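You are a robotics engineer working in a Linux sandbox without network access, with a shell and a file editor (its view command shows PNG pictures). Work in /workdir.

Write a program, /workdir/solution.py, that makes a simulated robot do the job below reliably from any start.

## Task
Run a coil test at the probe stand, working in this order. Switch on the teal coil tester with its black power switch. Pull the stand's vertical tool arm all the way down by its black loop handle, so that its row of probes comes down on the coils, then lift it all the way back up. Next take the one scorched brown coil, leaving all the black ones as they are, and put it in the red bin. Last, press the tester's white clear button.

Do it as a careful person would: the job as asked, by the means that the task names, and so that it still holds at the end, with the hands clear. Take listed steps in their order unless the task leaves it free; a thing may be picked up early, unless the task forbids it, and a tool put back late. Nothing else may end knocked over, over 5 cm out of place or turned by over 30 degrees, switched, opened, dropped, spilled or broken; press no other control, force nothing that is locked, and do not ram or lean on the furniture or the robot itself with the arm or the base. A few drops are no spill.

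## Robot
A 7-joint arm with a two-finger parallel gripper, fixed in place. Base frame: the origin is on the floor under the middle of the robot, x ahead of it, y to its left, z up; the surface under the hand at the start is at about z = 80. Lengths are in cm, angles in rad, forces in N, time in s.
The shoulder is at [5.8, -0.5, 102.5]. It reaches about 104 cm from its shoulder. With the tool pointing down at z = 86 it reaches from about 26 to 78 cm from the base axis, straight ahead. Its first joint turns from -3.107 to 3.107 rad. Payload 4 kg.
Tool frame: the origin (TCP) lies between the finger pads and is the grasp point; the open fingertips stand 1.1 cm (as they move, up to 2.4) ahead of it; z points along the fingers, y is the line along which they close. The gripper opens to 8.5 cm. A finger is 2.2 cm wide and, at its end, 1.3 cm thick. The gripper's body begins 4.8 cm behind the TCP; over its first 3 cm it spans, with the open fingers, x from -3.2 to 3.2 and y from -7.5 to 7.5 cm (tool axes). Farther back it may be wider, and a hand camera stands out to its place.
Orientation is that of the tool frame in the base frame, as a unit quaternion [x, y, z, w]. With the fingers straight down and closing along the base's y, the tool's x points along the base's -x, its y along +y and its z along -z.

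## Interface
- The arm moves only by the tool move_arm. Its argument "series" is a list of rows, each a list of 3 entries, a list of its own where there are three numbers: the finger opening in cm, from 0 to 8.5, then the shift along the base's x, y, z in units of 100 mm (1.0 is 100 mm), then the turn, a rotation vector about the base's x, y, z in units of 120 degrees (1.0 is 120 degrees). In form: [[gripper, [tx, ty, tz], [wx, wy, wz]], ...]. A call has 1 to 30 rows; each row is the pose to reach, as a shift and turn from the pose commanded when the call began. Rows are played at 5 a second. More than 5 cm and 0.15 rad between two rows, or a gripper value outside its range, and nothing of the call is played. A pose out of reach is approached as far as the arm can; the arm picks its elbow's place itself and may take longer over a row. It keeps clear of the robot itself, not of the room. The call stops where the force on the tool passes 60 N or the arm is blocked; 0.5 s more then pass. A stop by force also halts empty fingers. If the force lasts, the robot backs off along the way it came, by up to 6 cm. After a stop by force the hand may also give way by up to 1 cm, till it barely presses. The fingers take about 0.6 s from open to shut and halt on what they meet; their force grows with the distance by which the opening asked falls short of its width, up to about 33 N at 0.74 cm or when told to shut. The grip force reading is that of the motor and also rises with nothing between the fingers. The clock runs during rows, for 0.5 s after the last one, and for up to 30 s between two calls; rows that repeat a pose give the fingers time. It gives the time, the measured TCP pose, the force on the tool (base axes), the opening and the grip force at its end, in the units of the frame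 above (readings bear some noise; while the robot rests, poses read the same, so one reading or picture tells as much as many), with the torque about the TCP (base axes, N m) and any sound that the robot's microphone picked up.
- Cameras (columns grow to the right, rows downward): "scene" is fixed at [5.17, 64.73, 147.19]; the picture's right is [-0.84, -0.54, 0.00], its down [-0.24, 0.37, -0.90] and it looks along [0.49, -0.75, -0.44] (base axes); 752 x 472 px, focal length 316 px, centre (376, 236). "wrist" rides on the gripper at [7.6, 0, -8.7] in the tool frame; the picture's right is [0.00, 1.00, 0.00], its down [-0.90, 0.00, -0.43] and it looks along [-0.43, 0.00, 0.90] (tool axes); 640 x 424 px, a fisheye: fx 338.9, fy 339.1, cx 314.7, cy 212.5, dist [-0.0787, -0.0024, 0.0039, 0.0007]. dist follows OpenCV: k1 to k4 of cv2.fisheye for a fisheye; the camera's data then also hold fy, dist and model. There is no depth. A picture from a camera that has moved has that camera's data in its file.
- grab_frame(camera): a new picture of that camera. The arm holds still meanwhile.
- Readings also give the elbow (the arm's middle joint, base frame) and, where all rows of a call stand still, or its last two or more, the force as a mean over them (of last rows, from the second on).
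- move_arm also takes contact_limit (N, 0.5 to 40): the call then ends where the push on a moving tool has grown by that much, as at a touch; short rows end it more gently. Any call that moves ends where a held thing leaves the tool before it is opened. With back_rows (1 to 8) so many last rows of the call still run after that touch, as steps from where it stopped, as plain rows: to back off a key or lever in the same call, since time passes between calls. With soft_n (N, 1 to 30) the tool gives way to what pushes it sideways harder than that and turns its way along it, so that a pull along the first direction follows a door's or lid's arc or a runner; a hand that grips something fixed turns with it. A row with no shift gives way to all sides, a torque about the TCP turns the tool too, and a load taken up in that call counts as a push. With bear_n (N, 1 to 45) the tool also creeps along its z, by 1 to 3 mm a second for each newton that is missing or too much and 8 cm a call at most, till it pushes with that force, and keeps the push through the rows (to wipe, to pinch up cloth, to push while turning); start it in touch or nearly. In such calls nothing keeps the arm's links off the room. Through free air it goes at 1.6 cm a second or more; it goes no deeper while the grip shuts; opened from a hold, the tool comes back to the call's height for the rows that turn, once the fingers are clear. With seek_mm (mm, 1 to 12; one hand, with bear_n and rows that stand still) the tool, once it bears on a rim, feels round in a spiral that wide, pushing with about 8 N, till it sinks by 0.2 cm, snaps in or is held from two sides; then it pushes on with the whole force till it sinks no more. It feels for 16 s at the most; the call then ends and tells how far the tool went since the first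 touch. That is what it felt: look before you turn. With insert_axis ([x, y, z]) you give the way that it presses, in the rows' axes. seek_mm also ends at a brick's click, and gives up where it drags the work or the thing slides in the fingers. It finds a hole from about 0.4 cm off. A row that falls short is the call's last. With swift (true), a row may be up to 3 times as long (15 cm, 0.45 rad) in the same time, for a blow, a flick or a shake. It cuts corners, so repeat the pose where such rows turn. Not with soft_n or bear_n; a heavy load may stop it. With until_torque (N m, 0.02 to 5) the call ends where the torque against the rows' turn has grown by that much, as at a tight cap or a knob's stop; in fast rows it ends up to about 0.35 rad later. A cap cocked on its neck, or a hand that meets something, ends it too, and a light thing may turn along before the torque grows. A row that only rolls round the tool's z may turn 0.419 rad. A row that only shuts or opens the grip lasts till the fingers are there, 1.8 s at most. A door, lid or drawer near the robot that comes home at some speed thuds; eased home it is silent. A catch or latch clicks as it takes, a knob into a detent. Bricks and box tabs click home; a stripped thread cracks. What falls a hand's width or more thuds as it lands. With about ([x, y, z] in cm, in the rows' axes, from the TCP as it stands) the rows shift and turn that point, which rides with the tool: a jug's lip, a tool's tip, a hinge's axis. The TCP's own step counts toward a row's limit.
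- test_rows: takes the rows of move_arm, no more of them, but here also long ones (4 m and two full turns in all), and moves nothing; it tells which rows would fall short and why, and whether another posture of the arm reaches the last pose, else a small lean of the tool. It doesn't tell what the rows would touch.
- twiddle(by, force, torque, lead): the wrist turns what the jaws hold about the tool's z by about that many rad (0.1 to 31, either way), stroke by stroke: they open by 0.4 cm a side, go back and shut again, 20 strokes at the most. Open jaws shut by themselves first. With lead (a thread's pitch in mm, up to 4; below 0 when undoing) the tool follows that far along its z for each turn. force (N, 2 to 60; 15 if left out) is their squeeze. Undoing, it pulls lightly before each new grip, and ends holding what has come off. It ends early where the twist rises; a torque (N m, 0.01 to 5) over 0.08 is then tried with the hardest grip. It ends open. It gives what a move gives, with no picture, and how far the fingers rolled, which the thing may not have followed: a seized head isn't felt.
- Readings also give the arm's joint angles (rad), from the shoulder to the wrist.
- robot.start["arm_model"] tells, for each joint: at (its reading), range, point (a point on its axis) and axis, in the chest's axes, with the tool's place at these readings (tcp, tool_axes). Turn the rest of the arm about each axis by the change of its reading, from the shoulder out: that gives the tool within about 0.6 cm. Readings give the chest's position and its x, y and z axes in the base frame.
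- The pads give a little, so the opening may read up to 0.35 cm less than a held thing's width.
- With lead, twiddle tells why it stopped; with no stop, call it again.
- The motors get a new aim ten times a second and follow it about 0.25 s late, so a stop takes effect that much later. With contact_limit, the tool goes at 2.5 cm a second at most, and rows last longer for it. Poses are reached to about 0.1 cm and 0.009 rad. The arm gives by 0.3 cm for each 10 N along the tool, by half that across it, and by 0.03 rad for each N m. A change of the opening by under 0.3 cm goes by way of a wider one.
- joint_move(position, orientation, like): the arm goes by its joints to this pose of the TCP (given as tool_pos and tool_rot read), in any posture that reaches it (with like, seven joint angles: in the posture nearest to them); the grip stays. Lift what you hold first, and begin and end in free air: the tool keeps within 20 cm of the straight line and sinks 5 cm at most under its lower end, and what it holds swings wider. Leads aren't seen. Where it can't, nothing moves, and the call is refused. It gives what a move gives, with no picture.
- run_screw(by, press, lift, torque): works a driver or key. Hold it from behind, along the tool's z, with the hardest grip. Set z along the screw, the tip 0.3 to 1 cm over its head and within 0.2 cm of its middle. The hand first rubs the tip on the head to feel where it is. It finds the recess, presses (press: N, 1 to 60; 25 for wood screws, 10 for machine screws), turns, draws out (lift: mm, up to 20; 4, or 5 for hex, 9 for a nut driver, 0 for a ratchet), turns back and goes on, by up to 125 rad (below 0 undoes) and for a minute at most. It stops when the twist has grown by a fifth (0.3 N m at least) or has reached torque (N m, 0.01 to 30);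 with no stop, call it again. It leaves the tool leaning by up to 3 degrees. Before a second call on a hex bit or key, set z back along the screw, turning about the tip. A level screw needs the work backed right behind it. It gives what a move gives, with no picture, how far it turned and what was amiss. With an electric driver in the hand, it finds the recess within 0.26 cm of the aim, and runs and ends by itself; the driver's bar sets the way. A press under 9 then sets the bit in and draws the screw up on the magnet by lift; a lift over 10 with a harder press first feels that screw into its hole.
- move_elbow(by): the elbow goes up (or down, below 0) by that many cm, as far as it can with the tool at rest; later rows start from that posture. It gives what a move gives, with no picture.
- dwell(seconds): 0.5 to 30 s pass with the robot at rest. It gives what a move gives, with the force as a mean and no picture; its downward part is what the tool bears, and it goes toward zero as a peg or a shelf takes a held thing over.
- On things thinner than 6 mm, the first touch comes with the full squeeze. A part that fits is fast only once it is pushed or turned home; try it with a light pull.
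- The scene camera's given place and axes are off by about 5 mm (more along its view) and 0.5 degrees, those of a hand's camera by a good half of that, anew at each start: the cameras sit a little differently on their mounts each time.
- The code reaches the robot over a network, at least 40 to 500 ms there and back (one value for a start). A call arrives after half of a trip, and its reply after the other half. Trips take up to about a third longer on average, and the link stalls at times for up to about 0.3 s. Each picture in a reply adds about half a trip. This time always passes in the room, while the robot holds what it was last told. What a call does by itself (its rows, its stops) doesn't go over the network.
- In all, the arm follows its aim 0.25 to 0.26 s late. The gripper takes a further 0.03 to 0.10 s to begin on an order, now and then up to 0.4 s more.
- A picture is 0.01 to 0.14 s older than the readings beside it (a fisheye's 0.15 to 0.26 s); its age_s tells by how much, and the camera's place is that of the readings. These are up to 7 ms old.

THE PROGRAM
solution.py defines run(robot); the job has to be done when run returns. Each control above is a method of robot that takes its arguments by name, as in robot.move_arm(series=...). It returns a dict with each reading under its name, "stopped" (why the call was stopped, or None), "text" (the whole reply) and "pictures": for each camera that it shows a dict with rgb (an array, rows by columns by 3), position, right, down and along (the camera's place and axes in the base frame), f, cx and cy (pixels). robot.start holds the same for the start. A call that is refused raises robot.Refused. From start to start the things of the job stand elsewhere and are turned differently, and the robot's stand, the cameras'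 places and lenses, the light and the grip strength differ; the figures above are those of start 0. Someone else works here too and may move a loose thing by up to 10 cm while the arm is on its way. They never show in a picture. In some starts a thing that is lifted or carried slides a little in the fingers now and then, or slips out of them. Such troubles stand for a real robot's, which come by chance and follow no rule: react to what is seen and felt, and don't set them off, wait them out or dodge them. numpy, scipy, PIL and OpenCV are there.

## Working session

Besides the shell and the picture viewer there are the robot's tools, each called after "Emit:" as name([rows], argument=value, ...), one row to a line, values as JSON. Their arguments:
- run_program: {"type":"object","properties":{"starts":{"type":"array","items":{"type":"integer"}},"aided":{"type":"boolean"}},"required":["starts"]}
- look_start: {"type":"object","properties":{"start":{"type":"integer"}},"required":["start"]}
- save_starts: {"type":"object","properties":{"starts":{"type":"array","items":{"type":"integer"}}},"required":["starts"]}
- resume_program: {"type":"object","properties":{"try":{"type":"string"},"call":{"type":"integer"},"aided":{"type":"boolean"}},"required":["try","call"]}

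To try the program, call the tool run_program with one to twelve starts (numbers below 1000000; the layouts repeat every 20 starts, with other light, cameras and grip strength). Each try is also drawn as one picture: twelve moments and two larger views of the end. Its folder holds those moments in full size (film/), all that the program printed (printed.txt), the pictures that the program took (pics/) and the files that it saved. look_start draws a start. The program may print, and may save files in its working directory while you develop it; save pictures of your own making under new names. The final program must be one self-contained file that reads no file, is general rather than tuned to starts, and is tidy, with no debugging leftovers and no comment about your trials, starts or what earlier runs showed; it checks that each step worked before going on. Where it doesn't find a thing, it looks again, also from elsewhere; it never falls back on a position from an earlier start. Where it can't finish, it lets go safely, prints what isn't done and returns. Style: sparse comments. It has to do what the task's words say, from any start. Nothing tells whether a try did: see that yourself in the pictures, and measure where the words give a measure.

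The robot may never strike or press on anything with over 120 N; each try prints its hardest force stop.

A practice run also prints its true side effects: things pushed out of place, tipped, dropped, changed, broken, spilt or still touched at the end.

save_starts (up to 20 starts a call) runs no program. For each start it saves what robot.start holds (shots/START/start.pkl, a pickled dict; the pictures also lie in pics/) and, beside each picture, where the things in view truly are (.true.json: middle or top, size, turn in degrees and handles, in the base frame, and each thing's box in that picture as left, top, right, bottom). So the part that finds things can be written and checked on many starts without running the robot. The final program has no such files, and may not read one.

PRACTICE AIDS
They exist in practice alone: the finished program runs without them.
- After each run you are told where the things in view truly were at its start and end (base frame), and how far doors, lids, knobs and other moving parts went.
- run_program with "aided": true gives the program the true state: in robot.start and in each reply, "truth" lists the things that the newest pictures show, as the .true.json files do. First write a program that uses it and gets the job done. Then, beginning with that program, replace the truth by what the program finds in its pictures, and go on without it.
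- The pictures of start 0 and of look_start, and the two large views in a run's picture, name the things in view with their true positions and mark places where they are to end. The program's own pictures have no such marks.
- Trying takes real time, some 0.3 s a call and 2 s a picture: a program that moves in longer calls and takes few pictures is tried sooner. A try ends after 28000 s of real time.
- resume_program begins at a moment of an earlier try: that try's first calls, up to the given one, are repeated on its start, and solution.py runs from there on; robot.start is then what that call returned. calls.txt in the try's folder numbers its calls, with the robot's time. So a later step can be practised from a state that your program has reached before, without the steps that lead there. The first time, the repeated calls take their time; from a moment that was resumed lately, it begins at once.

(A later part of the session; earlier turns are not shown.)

```bash
cd /workdir && cat dev/main.py
```

```text
"""Coil test: tester on, probe arm down and up, scorched coil into the red bin, clear button.

Lengths are in cm and angles in degrees. Frames of things have x pointing away from
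the operator, y to the left and z up.
"""
import cv2
import numpy as np
from scipy.optimize import least_squares, minimize
from scipy.spatial.transform import Rotation as Rot

BENCH_Z = 80.0
UP = np.array([0.0, 0.0, 1.0])
DOWNWARD = np.diag([-1.0, 1.0, -1.0])
TIP = 2.4  # shut fingertips ahead of the TCP

# The tester, measured from the point of its top panel midway between the two controls.
PANEL_HEIGHT = 6.5
KNOB = np.array([0.0, 4.5, 3.3])
BUTTON = np.array([0.0, -4.5, 1.1])
DISPLAY = np.array([5.3, 0.0, 2.9])
LABELS = np.array([(-3.0, 4.5, 1.2, 5.0), (-2.6, -4.5, 1.2, 4.4), (0.0, 1.7, 1.15, 1.4), (2.8, 4.5, 1.15, 1.4)])

# The probe stand: where to begin looking for it beside the tester, and its handle.
HANDLE_FROM_TESTER = np.array([0.0, -30.0, 29.5])
HANDLE_RADIUS, HANDLE_HALF_WIDTH, HANDLE_BEND = 0.8, 5.5, 1.3
STROKE = 11.4

TRAY_HEIGHT = 12.2
BIN_RIM, BIN_FOOT, BIN_HEIGHT = (7.0, 5.0), (6.6, 4.6), 5.0


class NotDone(Exception):
    """A step could not be finished."""


# ---------------------------------------------------------------- geometry

def unit(v):
    return v / (np.linalg.norm(v, axis=-1, keepdims=True) + 1e-12)


def wrap(angle):
    return (angle + 180) % 360 - 180


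def bearing(v):
    return float(np.degrees(np.arctan2(v[1], v[0])))


def heading(angle):
    return np.array([np.cos(np.radians(angle)), np.sin(np.radians(angle)), 0.0])


def rot_z(angle):
    return Rot.from_euler("z", angle, degrees=True).as_matrix()


def grid(half_x, half_y, step):
    xs, ys = (step * np.arange(-round(h / step), round(h / step) + 1) for h in (half_x, half_y))
    return np.stack(np.meshgrid(xs, ys, [0.0], indexing="ij"), -1)[:, :, 0]


def attitude(lean, towards, spin):
    """Tool attitude: spun about the vertical from fingers-down, then leant towards a bearing."""
    return np.append(lean * heading(towards)[:2], spin)


def tool_axes(att):
    return Rot.from_rotvec([att[1], -att[0], 0], degrees=True).as_matrix() @ rot_z(att[2]) @ DOWNWARD


def attitude_of(axes, near_spin):
    att = attitude(np.degrees(np.arccos(np.clip(-axes[2, 2], -1, 1))), bearing(axes[:, 2]), 0.0)
    x = tool_axes(att).T @ axes[:, 0]
    att[2] = near_spin + wrap(-bearing(x) - near_spin)
    return att


class Frame:
    def __init__(self, origin, yaw):
        self.origin, self.yaw, self.axes = np.array(origin, float), float(yaw), rot_z(yaw)

    def out(self, local):
        return self.origin + np.asarray(local, float) @ self.axes.T

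    def into(self, point):
        return (np.asarray(point, float) - self.origin) @ self.axes


class View:
    """A picture with its camera; mount is a shift and turn of the camera in its own axes."""

    def __init__(self, picture, mount=np.zeros(6)):
        self.rgb = np.asarray(picture["rgb"])[..., :3].astype(np.float32)
        self.focal = np.array([picture["f"], picture.get("fy", picture["f"])], float)
        self.centre = np.array([picture["cx"], picture["cy"]], float)
        self.dist = picture["dist"] if picture.get("model") == "fisheye" else None
        self.given_position = np.array(picture["position"], float)
        self.given_axes = np.array([picture[k] for k in ("right", "down", "along")], float)
        self.set_mount(mount)

    def set_mount(self, mount):
        self.position = self.given_position + mount[:3] @ self.given_axes
        self.axes = Rot.from_rotvec(mount[3:], degrees=True).as_matrix() @ self.given_axes

    def bend(self, angle):
        return 1 + sum(k * angle ** (2 * i + 2) for i, k in enumerate(self.dist))

    def project(self, points):
        q = (np.asarray(points, float) - self.position) @ self.axes.T
        r = np.hypot(q[..., 0], q[..., 1]) + 1e-9
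        angle = np.minimum(np.arctan2(r, q[..., 2]), 1.5)
        reach = np.tan(angle) if self.dist is None else angle * self.bend(angle)
        return self.centre + self.focal * q[..., :2] * (reach / r)[..., None]

    def rays(self, pixels):
        xy = (np.asarray(pixels, float) - self.centre) / self.focal
        r = np.linalg.norm(xy, axis=-1) + 1e-9
        angle = np.arctan(r)
        if self.dist is not None:
            for _ in range(12):
                angle = r / self.bend(angle)
        return np.concatenate([xy * (np.sin(angle) / r)[..., None], np.cos(angle)[..., None]], -1) @ self.axes

    def on_level(self, pixels, z):
        d = self.rays(pixels)
        return self.position + d * ((z - self.position[2]) / np.minimum(d[..., 2], -1e-3))[..., None]

    def sample(self, points, image=None):
        """The picture (or a map made from it) at a two-dimensional array of points."""
        uv = self.project(points).astype(np.float32)
        return cv2.remap(self.rgb if image is None else image, uv[..., 0], uv[..., 1], cv2.INTER_LINEAR)

    def shade(self, blur=0.7):
        return cv2.GaussianBlur(np.log(self.rgb.mean(-1) + 10), (0, 0), blur)

    def hues(self):
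        """Log ratios of red to green and of green to blue, and red itself."""
        red, green, blue = np.moveaxis(cv2.GaussianBlur(self.rgb, (0, 0), 0.8) + 3, -1, 0)
        return np.log(red / green), np.log(green / blue), red


# ---------------------------------------------------------------- seeing the tester

def panel_pattern(points):
    x, y = points[..., 0], points[..., 1]
    shade = np.zeros(x.shape, np.float32)
    for cx, cy, sx, sy in LABELS:
        shade[(abs(x - cx) < sx / 2) & (abs(y - cy) < sy / 2)] = 0.7
    shade[np.hypot(x - BUTTON[0], y - BUTTON[1]) < 1.4] = 1.0
    shade[np.hypot(x - KNOB[0], y - KNOB[1]) < 1.6] = -0.8
    return shade


def match_panel(view, places, yaws, span, step):
    """Best correlation with the tester's top panel within span of the places: (score, frame)."""
    planes = np.concatenate([grid(9 + span, 9 + span, step) + p for p in places])
    shade = cv2.GaussianBlur(view.sample(planes, view.shade()), (0, 0), 0.7) - 4
    patch = grid(9, 9, step)
    half = len(patch) // 2
    best = (0.0, None)
    for yaw in yaws:
        local = patch @ rot_z(yaw)
        inside = ((abs(local[..., 0]) < 4.4) & (abs(local[..., 1]) < 8.0)).astype(np.float32)
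        pattern = cv2.GaussianBlur(panel_pattern(local), (0, 0), 1.0)
        pattern = (pattern - pattern[inside > 0].mean()) * inside
        fit, total, squares = (cv2.matchTemplate(a, b, cv2.TM_CCORR)
                               for a, b in ((shade, pattern), (shade, inside), (shade ** 2, inside)))
        spread = np.maximum(squares - total ** 2 / inside.sum(), 0.005 * inside.sum())
        score = fit / np.sqrt(spread) / np.linalg.norm(pattern)
        i, j = np.unravel_index(score.argmax(), score.shape)
        if score[i, j] > best[0]:
            best = (float(score[i, j]), Frame(planes[i + half, j + half], yaw))
    return best


def find_tester(view):
    plane = grid(115, 115, 1.0) + (BENCH_Z + PANEL_HEIGHT) * UP
    red, green, blue = np.moveaxis(view.sample(plane) + 4, -1, 0)
    teal = np.clip(np.log(np.minimum(green, blue) / red), 0, 0.6) * (blue < 1.35 * green) * (green > 25)
    share = cv2.blur(teal, (11, 11))
    places = []
    for _ in range(5):
        i, j = np.unravel_index(share.argmax(), share.shape)
        places.append(plane[i, j])
        cv2.circle(share, (int(j), int(i)), 14, 0, -1)
    return match_panel(view, places, range(-180, 180, 5), 14, 0.4)


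def read_labels(view, frame):
    """Pixels of the middles of those labels that are wholly in sight, by label number."""
    plane = grid(6.5, 10, 0.05)
    red = cv2.GaussianBlur(view.sample(frame.out(plane))[..., 0], (0, 0), 1.0)
    found = {}
    for n, (cx, cy, sx, sy) in enumerate(LABELS):
        edge = np.maximum(abs(plane[..., 0] - cx) - sx / 2, abs(plane[..., 1] - cy) - sy / 2)
        paper, paint = np.percentile(red[edge < 0], 80), np.median(red[(edge > 0.2) & (edge < 0.5)])
        count, ids = cv2.connectedComponents(((red > 0.6 * paint + 0.4 * paper) & (edge < 0.7)).astype(np.uint8))
        own = [k for k in range(1, count) if (edge[ids == k] < 0.1).mean() > 0.5]
        spots = plane[np.isin(ids, own)][:, :2].astype(np.float32)
        if paper < 1.3 * paint or len(spots) < 50:
            continue
        m = cv2.moments(cv2.convexHull(spots))
        if abs(np.ptp(spots, axis=0) - (sx, sy)).max() < 0.35 and m["m00"] > 0.8 * sx * sy:
            found[n] = view.project(frame.out([m["m10"] / m["m00"], m["m01"] / m["m00"], 0]))
    return found


def fit_tester(sightings, frame):
    """Tester frame and hand camera mount from labels in several views, and the misfit in pixels."""
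    def misfit(x):
        guess = Frame(frame.origin + x[6:9], frame.yaw + x[9])
        errors = []
        for view, labels in sightings:
            view.set_mount(x[:6])
            errors += [view.project(guess.out([*LABELS[n, :2], 0])) - pixel for n, pixel in labels.items()]
        return np.concatenate([np.ravel(errors) / 0.3, x[:3] / 0.25, x[3:6] / 0.4, x[6:] / 10])

    fit = least_squares(misfit, np.zeros(10), loss="soft_l1")
    error = 0.3 * np.median(abs(misfit(fit.x)[:-10]))
    return Frame(frame.origin + fit.x[6:9], frame.yaw + fit.x[9]), fit.x[:6], error


def knob_turn(view, tester):
    """How far the power switch's white pointer stands clockwise from off, or None."""
    turns = np.arange(-20, 112, 2.0)
    along = np.array([heading(-t) for t in turns])[:, None]
    line = KNOB + along * np.linspace(0.7, 1.4, 8)[:, None]
    side = 0.33 * np.cross(UP, along)
    shade = view.shade()
    mark, left, right = (view.sample(tester.out(line + s * side), shade).mean(1) for s in (0, 1, -1))
    contrast = mark - np.maximum(left, right)
    return float(turns[contrast.argmax()]) if contrast.max() > 0.2 else None


def display_face(view, tester):
    face = grid(1.5, 6.3, 0.1)[..., ::-1] + DISPLAY
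    return view.sample(tester.out(face))


def display_lit(view, tester):
    green = display_face(view, tester)[..., 1]
    return np.percentile(green, 92) > 110 and np.percentile(green, 25) < 70


# ---------------------------------------------------------------- seeing the handle

def handle_outline(view, frame):
    """The loop handle's outline in a view: points in the tube's middle and the ways out from them."""
    straight = HANDLE_HALF_WIDTH - HANDLE_BEND
    half = [(0, y, 0) for y in np.arange(0.2, straight, 0.4)]
    half += [(HANDLE_BEND * (1 - np.cos(a)), straight + HANDLE_BEND * np.sin(a), 0) for a in np.linspace(0, np.pi / 2, 6)]
    half += [(x, HANDLE_HALF_WIDTH, 0) for x in np.arange(HANDLE_BEND + 0.4, 6.5, 0.4)]
    local = np.vstack([half, np.array(half) * [1, -1, 1]])
    offsets = frame.out(local) - view.position
    sight = unit(offsets)
    first = unit(np.cross(sight, UP))
    turns = np.linspace(0, 2 * np.pi, 24, endpoint=False)[:, None, None]
    outward = np.cos(turns) * first + np.sin(turns) * np.cross(sight, first)
    rim = unit(offsets + HANDLE_RADIUS * outward)
    gaps = np.linalg.norm(np.cross(rim[:, :, None], offsets), axis=-1).min(-1)
    turn, point = np.nonzero((gaps > 0.985 * HANDLE_RADIUS) & (local[:, 0] < 4.5))
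    keep = np.argsort(point, kind="stable")[np.linspace(0, len(point) - 1, 70).astype(int)]
    return local[point[keep]], outward[turn[keep], point[keep]]


def not_black(view, blur):
    """A map that is low on black things, and high on light and on teal ones."""
    red, green, _ = np.moveaxis(cv2.GaussianBlur(view.rgb, (0, 0), blur) + 10, -1, 0)
    return np.log(np.maximum(red, green)) + 2 * np.clip(np.log(green / red) - 0.12, 0, 0.3)


def find_handle(views, guess, span):
    """The handle's frame within span (x, y, z) of a guess, and its worst contrast in the views."""
    def contrast(origins, yaw):
        scores = []
        for view, image, (points, outward) in zip(views, images, outlines):
            line = origins[:, None] + points @ rot_z(yaw).T
            inside, outside = (view.sample(line + (HANDLE_RADIUS + d) * outward, image) for d in (-margin, margin))
            scores.append(np.tanh((outside - inside) / 0.5).mean(1))
        return np.array(scores)

    offsets = np.stack(np.meshgrid(*(np.arange(-s, s + 0.1, 0.5) for s in span)), -1).reshape(-1, 3)
    origins = guess.out(offsets)
    margin, images, outlines = 0.45, [not_black(v, 1.5) for v in views], [handle_outline(v, guess) for v in views]
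    scores = np.concatenate([contrast(origins[k:k + 8000], guess.yaw).sum(0) for k in range(0, len(origins), 8000)])
    x = np.append(origins[scores.argmax()], guess.yaw)
    for margin, blur in ((0.35, 2.0), (0.2, 1.2)):
        images, outlines = [not_black(v, blur) for v in views], [handle_outline(v, Frame(x[:3], x[3])) for v in views]
        simplex = x + np.vstack([np.zeros(4), np.diag([0.4, 0.3, 0.3, 1.5])])
        x = minimize(lambda p: 0.01 * (p[3] - guess.yaw) ** 2 - contrast(p[None, :3], p[3]).sum(), x,
                     method="Nelder-Mead", options={"initial_simplex": simplex, "xatol": 0.01, "fatol": 1e-4}).x
    return Frame(x[:3], x[3]), float(contrast(x[None, :3], x[3]).min())


# ---------------------------------------------------------------- seeing the coil and the bin

class Blob:
    """A brown patch: the ray through its middle, its long direction and its size as angles."""

    def __init__(self, view, pixels):
        self.view = view
        hull = cv2.convexHull(pixels.astype(np.float32))
        m = cv2.moments(hull)
        self.pixel = np.array([m["m10"], m["m01"]]) / m["m00"]
        self.ray = view.rays(self.pixel)
        rays = view.rays(pixels)
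        directions = np.linalg.svd(rays - rays.mean(0), full_matrices=False)[2]
        self.direction = directions[0]
        self.length, self.width = np.ptp(rays @ directions[:2].T, axis=0) + 1 / view.focal[0]

    def fits(self, point):
        """Whether the coil's ring would look like this at that point."""
        distance = (point - self.view.position) @ self.ray
        return 1.2 < self.length * distance < 3.9 and 0.35 < self.width * distance < 2.4


def brown_blobs(view):
    warm, yellow, red = view.hues()
    mask = (warm > 0.22) & (warm < 0.95) & (yellow > 0.18) & (yellow > 0.5 * warm) & (red > 25)
    mask = cv2.morphologyEx(mask.astype(np.uint8), cv2.MORPH_OPEN, np.ones((3, 3), np.uint8))
    count, ids, stats, _ = cv2.connectedComponentsWithStats(mask)
    return [Blob(view, np.argwhere(ids == k)[:, ::-1]) for k in range(1, count)
            if 15 <= stats[k, cv2.CC_STAT_AREA] <= 4000 and np.median(warm[ids == k]) > 0.33]


def crossing(blobs, weights=None):
    """The point nearest to the blobs' rays, and its largest distance from one."""
    normals = [np.eye(3) - np.outer(b.ray, b.ray) for b in blobs]
    weights = np.ones(len(blobs)) if weights is None else weights
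    point = np.linalg.solve(sum(w * n for w, n in zip(weights, normals)) + 1e-9 * np.eye(3),
                            sum(w * n @ b.view.position for w, n, b in zip(weights, normals, blobs)))
< truncated lines 334-425 >
...  def reaches(self, pos, att, spare=1.5):
        wrist = pos - self.hand_length * tool_axes(att)[:, 2]
        return 28 < np.linalg.norm(wrist - self.shoulder) < self.stretch - spare

    def upright(self, pos, spin, least=0):
        """The attitude with the least outward lean in which the arm reaches pos with ease."""
        options = [attitude(lean, self.azimuth(pos), spin) for lean in range(least, 56)]
        return next((att for att in options if self.reaches(pos, att)), options[0])

    def move(self, pos=None, att=None, grip=None, step=4.0, turn=7.5, hold=0, **limits):
        """A straight move; returns why it stopped early, or None."""
        goal = np.concatenate([self.pos if pos is None else pos, self.att if att is None else att])
        here = np.concatenate([self.pos, self.att])
        self.grip = self.grip if grip is None else float(np.clip(grip, 0, 8.5))
        change = goal - here
        angle = np.linalg.norm(change[3:5]) + abs(change[5])
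        count = max(1, int(np.ceil(max(np.linalg.norm(change[:3]) / step, angle / turn))))
        way = [here + change * k / count for k in range(1, count + 1)] + [goal] * hold
        size = int(np.clip(150 * count / (angle + 1), 1, 30))
        for k in range(0, len(way), size):
            axes = tool_axes(self.att)
            rows = [[self.grip, ((pose[:3] - self.pos) / 10).tolist(),
                     (Rot.from_matrix(tool_axes(pose[3:]) @ axes.T).as_rotvec(degrees=True) / 120).tolist()]
                    for pose in way[k:k + size]]
            reply = self.robot.move_arm(series=rows, **limits)
            self.read(reply)
            if reply["stopped"]:
                self.take_as_commanded()
                return reply["stopped"]
            self.pos, self.att = np.split(way[k:k + size][-1].copy(), 2)
        return None

    def take_as_commanded(self):
        self.pos, self.att = self.at.copy(), attitude_of(self.axes, self.att[2])

    def off_by(self, pos, att):
        return np.linalg.norm(self.at - pos), np.degrees(Rot.from_matrix(tool_axes(att) @ self.axes.T).magnitude())

    def travel(self, pos=None, att=None, **options):
        """A move through free air that has to arrive."""
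        pos = self.pos if pos is None else pos
        att = self.att if att is None else att
        for _ in range(3):
            why = self.move(pos, att, **options)
            shift, turn = self.off_by(pos, att)
            if shift < 0.5 and turn < 1.5:
                return
            if why and np.linalg.norm(self.force) > 12:
                break
            self.move(hold=1)
            self.take_as_commanded()
        if shift > 2 or turn > 6:
            raise NotDone(f"the arm did not get to {np.round(pos, 1)} ({why})")

    def set_grip(self, grip):
        self.move(grip=grip, hold=3)

    def look(self, camera="wrist"):
        reply = self.robot.grab_frame(camera=camera)
        return View(reply["pictures"][camera], self.mount if camera == "wrist" else np.zeros(6))

    def look_from(self, pos, att=None, grip=None):
        self.travel(pos, att, grip=grip, hold=2)
        return self.look()

    def facing(self, target, att, distance):
        """Where the TCP must be for the hand camera to look straight at a target."""
        return target - tool_axes(att) @ (self.camera_place + distance * self.camera_along)


# ---------------------------------------------------------------- the job

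class Job:
    def __init__(self, robot):
        self.arm = Arm(robot)
        self.first_views = [View(robot.start["pictures"][name]) for name in ("wrist", "scene")]
        self.home = self.arm.pos.copy()
        self.tester = self.handle = self.bin = None
        self.bench_z = BENCH_Z

    def survey(self, first_azimuth):
        """Views of the bench from high up, going outward from one bearing."""
        for change in (0, -40, 40, -80, 80):
            azimuth = float(np.clip(first_azimuth + change, -110, 110))
            while abs(azimuth - bearing(self.arm.pos)) > 45:
                self.go_high(bearing(self.arm.pos) + 40 * np.sign(azimuth - bearing(self.arm.pos)))
            self.go_high(azimuth)
            yield self.arm.look()

    def go_high(self, azimuth):
        pos = np.linalg.norm(self.home[:2]) * heading(azimuth) + self.home[2] * UP
        self.arm.travel(pos, attitude(15, azimuth, self.arm.azimuth(pos) + 25), hold=2)

    # ---- power switch

    def tester_guesses(self):
        for view in self.first_views:
            score, frame = find_tester(view)
            if score > 0.7:
                yield frame
        for view in self.survey(bearing(self.home)):
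            score, frame = find_tester(view)
            if score > 0.65:
                yield frame

    def measure_tester(self, frame):
        """Look at the tester from several sides, which also shows how the hand camera sits."""
        arm = self.arm
        azimuth = arm.azimuth(frame.origin)
        sightings = []
        for lean, spin, distance in ((30, 20, 27), (8, 25, 21), (15, 100, 21), (25, 180, 18)):
            att = attitude(lean, azimuth, azimuth + spin)
            while lean < 40 and not arm.reaches(arm.facing(frame.origin, att, distance), att):
                lean += 2
                att = attitude(lean, azimuth, azimuth + spin)
            view = arm.look_from(arm.facing(frame.origin, att, distance), att)
            score, seen = match_panel(view, [frame.origin], frame.yaw + np.arange(-6, 7, 1.5), 4, 0.2)
            if score < 0.45 and not sightings:
                return False
            frame = seen if score > 0.55 else frame
            sightings.append((view, read_labels(view, frame)))
        if sum(len(labels) >= 2 for _, labels in sightings) < 3:
            return False
        self.tester, arm.mount, error = fit_tester(sightings, frame)
        self.bench_z = self.tester.origin[2] - PANEL_HEIGHT
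        return error < 1.0

    def view_display(self):
        target = self.tester.out(DISPLAY)
        azimuth = self.arm.azimuth(target)
        att = attitude(25, azimuth, azimuth + 25)
        return self.arm.look_from(self.arm.facing(target, att, 30), att, grip=8.5)

    def switch_on(self):
        if not any(self.measure_tester(frame) for frame in self.tester_guesses()):
            raise NotDone("the tester was not found")
        arm, tester = self.arm, self.tester
        top = tester.out(KNOB)
        hold, above = top + (TIP - 1.7) * UP, top + (TIP + 1.5) * UP
        # A slight lean keeps the finger links off the display housing.
        off = arm.upright(above, tester.yaw + 180, least=6)
        along = tool_axes(off)[:, 2]
        hold = top - 0.85 * UP - (TIP - 0.85) * along
        for _ in range(3):
            turned = knob_turn(arm.look_from(hold - 5 * along, off, grip=3.0), tester)
            if turned is None:
                continue
            turned = 0 if abs(turned) < 12 else turned
            arm.travel(att=off - [0, 0, turned], grip=2.4)
            if not arm.move(hold, step=1.0, contact_limit=8):
                arm.set_grip(0)
                if 0.5 < arm.width < 1.6:
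                    arm.move(att=off - [0, 0, 93], turn=4, hold=1, until_torque=0.6)
                arm.set_grip(arm.width + 0.7)
            arm.move(hold - 4 * along, step=1.5)
            turned = knob_turn(arm.look(), tester)
            arm.travel(hold - 5 * along + 3 * UP - 6 * tester.axes[:, 0], attitude(20, arm.azimuth(top), arm.att[2]))
            if display_lit(self.view_display(), tester) and (turned is None or turned > 75):
                return
        raise NotDone("the tester's display did not light up")

    # ---- probe arm

    def locate_handle(self, guess, span):
        arm = self.arm
        for aside in (0, -7, 7):
            front = Frame(guess.out([0, aside, 0]), guess.yaw)
            spin = max(guess.yaw, arm.azimuth(guess.origin) + 10)
            views = [arm.look_from(front.out([-16, 2, 2]), attitude(58, guess.yaw, spin), grip=8.5),
                     arm.look_from(front.out([-14, 0, 5]), attitude(60, guess.yaw, guess.yaw + 90))]
            frame, contrast = find_handle(views, front, span)
            if contrast > 0.45:
                return frame, views
        raise NotDone("the probe arm's handle was not found")

    def slide(self, direction, push, distance):
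        """Take the handle up (+1) or down (-1), easing into its end stop; True if it is there."""
        arm = self.arm
        begin = arm.at[2]
        if distance > 2.5:
            arm.move(arm.pos + direction * (distance - 1.5) * UP, step=0.5, contact_limit=30)
        while arm.width > 1.0 and abs(arm.at[2] - begin) < distance + 4:
            before = arm.at[2]
            arm.move(arm.pos + direction * 0.5 * UP, step=0.17, hold=2, contact_limit=30)
            resistance = -direction * arm.force[2]
            if resistance > push and abs(arm.at[2] - before) < 0.15 or resistance > 2 * push:
                return arm.width > 1.0
        return False

    def work_probe_arm(self):
        arm = self.arm
        guess = Frame(self.tester.out(HANDLE_FROM_TESTER), self.tester.yaw)
        self.handle, views = self.locate_handle(guess, (6, 6, 5))
        handle, was_down = self.handle, False
        for _ in range(3):
            att = attitude(60, handle.yaw, handle.yaw + 90)
            along = tool_axes(att)[:, 2]
            close = arm.look_from(handle.origin - 7 * along, att, grip=4.5)
            handle, _ = find_handle(views + [close], handle, (0.5, 0.5, 0.5))
            if not arm.move(handle.origin, step=1.0, contact_limit=8):
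                arm.set_grip(0)
            if 1.2 < arm.width < 2.4:
                level = arm.at[2] + self.handle.origin[2] - handle.origin[2]
                if not was_down:
                    stopped = self.slide(-1, 16, arm.at[2] - (level - STROKE))
                    was_down = stopped and level - arm.at[2] > STROKE - 0.8
                self.slide(1, 8, level - arm.at[2])
                arm.move(np.append(arm.pos[:2], arm.at[2]), step=0.4, hold=1)
            arm.set_grip(4.5)
            arm.move(arm.pos - 9 * along, step=2.0)
            guess = Frame(np.append(handle.origin[:2], arm.pos[2] + 9 * along[2]), handle.yaw)
            handle, views = self.locate_handle(guess, (2, 2, 3))
            if was_down and handle.origin[2] > self.handle.origin[2] - 0.4:
                return
        raise NotDone("the probe arm is not back up" if was_down else "the probe arm did not go all the way down")

    # ---- coil

    def locate_bin(self):
        frame, error = find_bin(self.arm.look("scene"), self.bench_z)
        if error > 1.0:
            frame, error = find_bin(self.first_views[0], self.bench_z)
        if error > 1.0:
            found = (find_bin(view, self.bench_z) for view in self.survey(bearing(self.arm.pos)))
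            frame = next((f for f, e in found if e < 1.0), None)
        if frame is None:
            raise NotDone("the red bin was not found")
        self.bin = frame

    def take_coil(self):
        arm, stand = self.arm, self.handle
        att = attitude(50, stand.yaw, stand.yaw)
        along = tool_axes(att)[:, 2]
        row = np.append(stand.out([7, 0, 0])[:2], self.bench_z + TRAY_HEIGHT + 3.8)
        side = stand.axes[:, 1]
        views = [arm.look_from(row - 18 * along + y * side, att) for y in (0, -9)]
        rings = find_rings(*views)
        ring, blobs = rings[0]
        print("rings", [np.round(stand.into(r), 2) for r, _ in rings])
        for y in (-6, 6):
            blobs.append(blob_at(arm.look_from(ring - 10 * along + y * side), ring, 1.5))
        blobs = blobs[2:]
        ring, miss = crossing(blobs)
        grasp = np.array([0.7, 0, 0.25]) @ stand.axes.T - TIP * along
        blobs.append(blob_at(arm.look_from(ring + grasp - 4 * along, grip=2.6), ring, 1.0))
        ring, miss = crossing(blobs, [1, 1, 4])
        print("ring", ring, miss)
        self.ring = ring
        arm.move(ring + grasp, step=1.0, contact_limit=4)
        arm.set_grip(0)
        arm.move(arm.pos + [-0.6, 0, 2.8] @ stand.axes.T, step=0.5)
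        arm.move(arm.pos + [-10, 0, 1.5] @ stand.axes.T, step=2)
        arm.move(arm.pos + [-9, 0, 2] @ stand.axes.T, step=3)

    def bin_coil(self):
        arm = self.arm
        self.locate_bin()
        self.take_coil()
        middle = np.array([1.5, 2.0, 4.0])
        for height in (20, 11, 3.6):
            for _ in range(3):
                target = self.bin.origin + height * UP
                spin = max(self.handle.yaw, arm.azimuth(target) + 20)
                att = arm.upright(target + 4 * UP, spin)
                view = arm.look_from(target - tool_axes(att) @ middle, att)
                frame, error = find_bin(view, self.bench_z)
                print("bin", frame and (frame.origin, frame.yaw), error)
                if frame is None or height < 5:
                    break
                moved = np.linalg.norm(frame.origin - self.bin.origin)
                self.bin = frame
                if moved < 1.5:
                    break
        arm.set_grip(3)
        view = arm.look_from(arm.pos + 12 * UP, grip=8.5)
        print("in bin", [np.round(self.bin.into(view.on_level(b.pixel, self.bench_z + 1.3)), 1) for b in brown_blobs(view)])

    # ---- clear button

    def press_clear(self):
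        arm, tester = self.arm, self.tester
        top = tester.out(BUTTON)
        for _ in range(3):
            att = arm.upright(top + (TIP + 1.5) * UP, arm.azimuth(top) + 25)
            along = tool_axes(att)[:, 2]
            touch = top - TIP * along
            self.view_display()
            arm.travel(touch + 5 * UP, attitude(np.linalg.norm(att[:2]) + 5, arm.azimuth(top), att[2]), grip=0)
            arm.travel(touch + UP, att, step=1.5, hold=1)
            arm.move(touch - 0.5 * UP, step=0.2, hold=2, contact_limit=10)
            clicked = arm.clicked
            while arm.force[2] < 6 and touch[2] - arm.pos[2] < 1.8:
                arm.move(arm.pos - 0.2 * UP, hold=2)
                clicked |= arm.clicked
            pressed = clicked and arm.force[2] > 4
            arm.move(touch + 2 * UP, step=1.0)
            if pressed:
                self.view_display()
                return
        raise NotDone("the clear button did not click")

    def withdraw(self):
        self.go_high(bearing(self.arm.pos))


def run(robot):
    job = Job(robot)
    steps = [("switch on the tester", job.switch_on), ("pull the probe arm down and lift it", job.work_probe_arm),
             ("put the scorched coil in the bin", job.bin_coil), ("press the clear button", job.press_clear)]
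    for n, (_, step) in enumerate(steps):
        try:
            step()
        except (NotDone, robot.Refused) as trouble:
            print(f"Stopped: {trouble}. Not done: {'; '.join(name for name, _ in steps[n:])}.")
            return
    job.withdraw()
    print("The coil test is done.")
```

```bash
cd /workdir && cat dev/debug.py && cat dev/util.py && ls runs && ls v | head -100
```

```text
# ======== debug wrapper
import time as _time
np.set_printoptions(precision=2, suppress=True, linewidth=220)
_run = run
def _fmt(v):
    if isinstance(v, Frame): return f"Frame({np.round(v.origin,2)}, {v.yaw:.1f})"
    if isinstance(v, (tuple, list)): return '(' + ', '.join(_fmt(x) for x in v) + ')'
    if isinstance(v, dict): return str(list(v))
    if isinstance(v, (float, np.floating)): return '%.2f' % v
    if isinstance(v, Blob): return 'blob%s' % np.round(v.pixel, 1)
    if isinstance(v, View): return 'view'
    return str(v)
def _wrap(name):
    f = globals()[name]
    def g(*a, **k):
        t = _time.process_time(); r = f(*a, **k); print('   ', name, _fmt(r), '[%.1fs]' % (_time.process_time() - t)); return r
    globals()[name] = g
for _n in 'find_tester match_panel read_labels fit_tester knob_turn display_lit find_handle find_bin find_rings blob_at'.split():
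    if _n in globals(): _wrap(_n)
class _Spy:
    def __init__(s, r): s.r = r; s.start = r.start; s.Refused = r.Refused; s.n = 0
    def __getattr__(s, name):
        f = getattr(s.r, name)
        def g(**k):
            rep = f(**k); s.n += 1
            if name == 'grab_frame':
                print(s.n, 'picture', k['camera'])
                for t in rep.get('truth') or []:
                    if t['name'] in ('reject bin',) or t['name'] == 'coil part' and t.get('tilt', 0) > 4: print('      truth', t['name'], t['centre'], t['yaw'], t['tilt'])
            elif 'tool_pos' in rep:
                print(s.n, 't%.1f' % rep['t'], name, len(k.get('series', [])), rep['tool_pos'], attitude_of(Rot.from_quat(rep['tool_rot']).as_matrix(), 90).round(0), 'F', rep.get('mean force', rep['contact_force']), 'Tz', rep['torque'][2], 'w', rep['grip_width'], 'q', np.round(rep['joint angles'], 2).tolist(), 'STOP ' + str(rep['stopped']) if rep['stopped'] else '',
                      *[l for l in rep['text'].split('\n') if not l.startswith(('t:', 'tool_', 'contact_f', 'torque', 'grip_w', 'finger_f', 'joint', 'elbow', 'chest', 'mean f'))])
            return rep
        return g
def run(robot):
    _run(_Spy(robot))
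    print('\n' * 0 + 'END')
import sys,json,glob,pickle,os,re,time
sys.path.insert(0,'/workdir/dev')
from main import *
np.set_printoptions(precision=2,suppress=True,linewidth=220)
def pic(f,mount=np.zeros(6)):
    d=json.load(open(f.replace('.png','.json'))); d['rgb']=cv2.imread(f)[...,::-1]; return View(d,np.array(mount,float))
def mount_of(run):
    m=re.findall(r'fit_tester \(Frame\(\[(.*?)\], (.*?)\), \[(.*?)\]',open(run+'/printed.txt').read())[-1]
    return np.array(m[2].split(),float), Frame(np.array(m[0].split(),float),float(m[1]))
def truth(i):
    d={}
    for c in ('scene','wrist'):
        for t in json.load(open(f'/workdir/shots/{i%20}/pics/000_{c}.true.json'))['things']: d[t['name']]=t
    a=np.array(d['tester power switch']['centre']);b=np.array(d['tester clear button']['centre'])
    o=(a+b)/2;o[2]=86.5; yaw=round(bearing(a-b)-90)
    return dict(tester=Frame(o,yaw),handle=Frame(d['vertical tool arm']['handles'][0],yaw),coil=Frame(d['coil part']['centre'],yaw),bin=Frame(np.array(d['reject bin']['centre'])-2.5*UP,d['reject bin']['yaw']))
def crop(v,P,half=110,sc=3,marks=()):
    c=np.round(v.project(P)).astype(int); im=cv2.copyMakeBorder(v.rgb[...,::-1].astype(np.uint8),400,400,400,400,0)
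    im=im[c[1]+400-half:c[1]+400+half,c[0]+400-half:c[0]+400+half]; im=cv2.resize(im,None,fx=sc,fy=sc,interpolation=cv2.INTER_CUBIC); im=(255*(im/255.)**.75).astype(np.uint8)
    for pts,col in marks:
        for u in v.project(np.reshape(pts,(-1,3))): cv2.circle(im,tuple(np.round((u-c+half+.5)*sc-.5).astype(int).tolist()),2,col,-1)
    return im
002_start5
003_start4
004_start1
005_start1
005_start3
005_start6
a.png
b.png
scene0.png
scene12.png
scene18.png
scene6.png
wrist0.png
wrist12.png
wrist18.png
wrist6.png
```

```bash
cd /workdir && sed -n 325,432p dev/main.py
```

```text
def crossing(blobs, weights=None):
    """The point nearest to the blobs' rays, and its largest distance from one."""
    normals = [np.eye(3) - np.outer(b.ray, b.ray) for b in blobs]
    weights = np.ones(len(blobs)) if weights is None else weights
    point = np.linalg.solve(sum(w * n for w, n in zip(weights, normals)) + 1e-9 * np.eye(3),
                            sum(w * n @ b.view.position for w, n, b in zip(weights, normals, blobs)))
    return point, max(np.linalg.norm(n @ (point - b.view.position)) for n, b in zip(normals, blobs))


def blob_at(view, point, tolerance):
    def miss(blob):
        return np.linalg.norm(np.cross(blob.ray, point - view.position))

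    return min((b for b in brown_blobs(view) if b.fits(point) and miss(b) < tolerance), key=miss, default=None)


def find_rings(first, second):
    """Places where two views agree on a brown ring, best first, each with its two blobs."""
    found = []
    others = brown_blobs(second)
    for a in brown_blobs(first):
        for b in others:
            point, miss = crossing([a, b])
            if miss < 0.4 and a.fits(point) and b.fits(point) and -0.5 < point[2] - BENCH_Z < TRAY_HEIGHT + 7:
                found.append((miss, point, [a, b]))
    return [(point, blobs) for _, point, blobs in sorted(found, key=lambda f: f[0])]


def bin_corners(frame):
    return frame.out([(sx * x, sy * y, z) for (x, y), z in ((BIN_RIM, BIN_HEIGHT), (BIN_FOOT, 0.0))
                      for sx, sy in ((1, 1), (-1, 1), (-1, -1), (1, -1))])


def red_mask(view):
    warm, yellow, red = view.hues()
    return ((warm > 0.35) & (yellow < 0.55 * warm) & (red > 30)).astype(np.uint8)


def find_bin(view, bench_z):
    """The red patch whose outline is most like the bin's: (frame, misfit), or (None, inf)."""
    rim_z = bench_z + BIN_HEIGHT
    mask = cv2.morphologyEx(red_mask(view), cv2.MORPH_CLOSE, np.ones((5, 5), np.uint8))
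    directions = np.array([heading(a) for a in range(0, 360, 10)]).T
    best = (None, np.inf)
    for contour in cv2.findContours(mask, cv2.RETR_EXTERNAL, cv2.CHAIN_APPROX_NONE)[0]:
        if cv2.contourArea(contour) < 80:
            continue
        outline = view.on_level(contour[:, 0], rim_z)
        middle = (outline.max(0) + outline.min(0)) / 2
        if np.linalg.norm(middle[:2]) > 110 or not 8 < np.ptp(outline, axis=0).max() < 35:
            continue
        extent = (outline @ directions).max(0)

        def misfit(x):
            rays = bin_corners(Frame([x[0], x[1], bench_z], x[2])) - view.position
            corners = view.position + rays * ((rim_z - view.position[2]) / rays[:, 2:])
            return (corners @ directions).max(0) - extent

        for yaw in (0, 45, 90, 135):
            fit = least_squares(misfit, [middle[0], middle[1], yaw], loss="soft_l1", f_scale=0.3, x_scale=[1, 1, 10])
            error = float(np.sqrt(np.mean(fit.fun ** 2)))
            if error < best[1]:
                best = (Frame([fit.x[0], fit.x[1], bench_z], fit.x[2]), error)
    return best


# ---------------------------------------------------------------- the arm

class Arm:
    """Moves to absolute poses, keeping count of the pose last commanded."""

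    def __init__(self, robot):
        self.robot = robot
        start = robot.start
        self.read(start)
        joints = np.array(start["arm_model"]["point"], float)
        self.shoulder = joints[1] + start["chest position"]
        self.stretch = np.linalg.norm(joints[3] - joints[1]) + np.linalg.norm(joints[5] - joints[3])
        self.hand_length = np.linalg.norm(start["arm_model"]["tcp"] - joints[5])
        self.grip = 8.5
        self.pos = self.at.copy()
        self.att = attitude_of(self.axes, self.azimuth(self.at) + 180 + np.degrees(start["joint angles"][6]))
        camera = start["pictures"]["wrist"]
        self.camera_place = (np.array(camera["position"]) - self.at) @ self.axes
        self.camera_along = np.array(camera["along"]) @ self.axes
        self.mount = np.zeros(6)

    def read(self, reply):
        self.at = np.array(reply["tool_pos"], float)
        self.axes = Rot.from_quat(reply["tool_rot"]).as_matrix()
        self.force = np.array(reply.get("mean force", reply["contact_force"]), float)
        self.width = reply["grip_width"]
        self.clicked = any(line.startswith("heard") and "click" in line for line in reply["text"].splitlines())

    def azimuth(self, point):
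        return bearing(point - self.shoulder)

    def reaches(self, pos, att, spare=1.5):
        wrist = pos - self.hand_length * tool_axes(att)[:, 2]
        return 28 < np.linalg.norm(wrist - self.shoulder) < self.stretch - spare

    def upright(self, pos, spin, least=0):
        """The attitude with the least outward lean in which the arm reaches pos with ease."""
        options = [attitude(lean, self.azimuth(pos), spin) for lean in range(least, 56)]
        return next((att for att in options if self.reaches(pos, att)), options[0])
```

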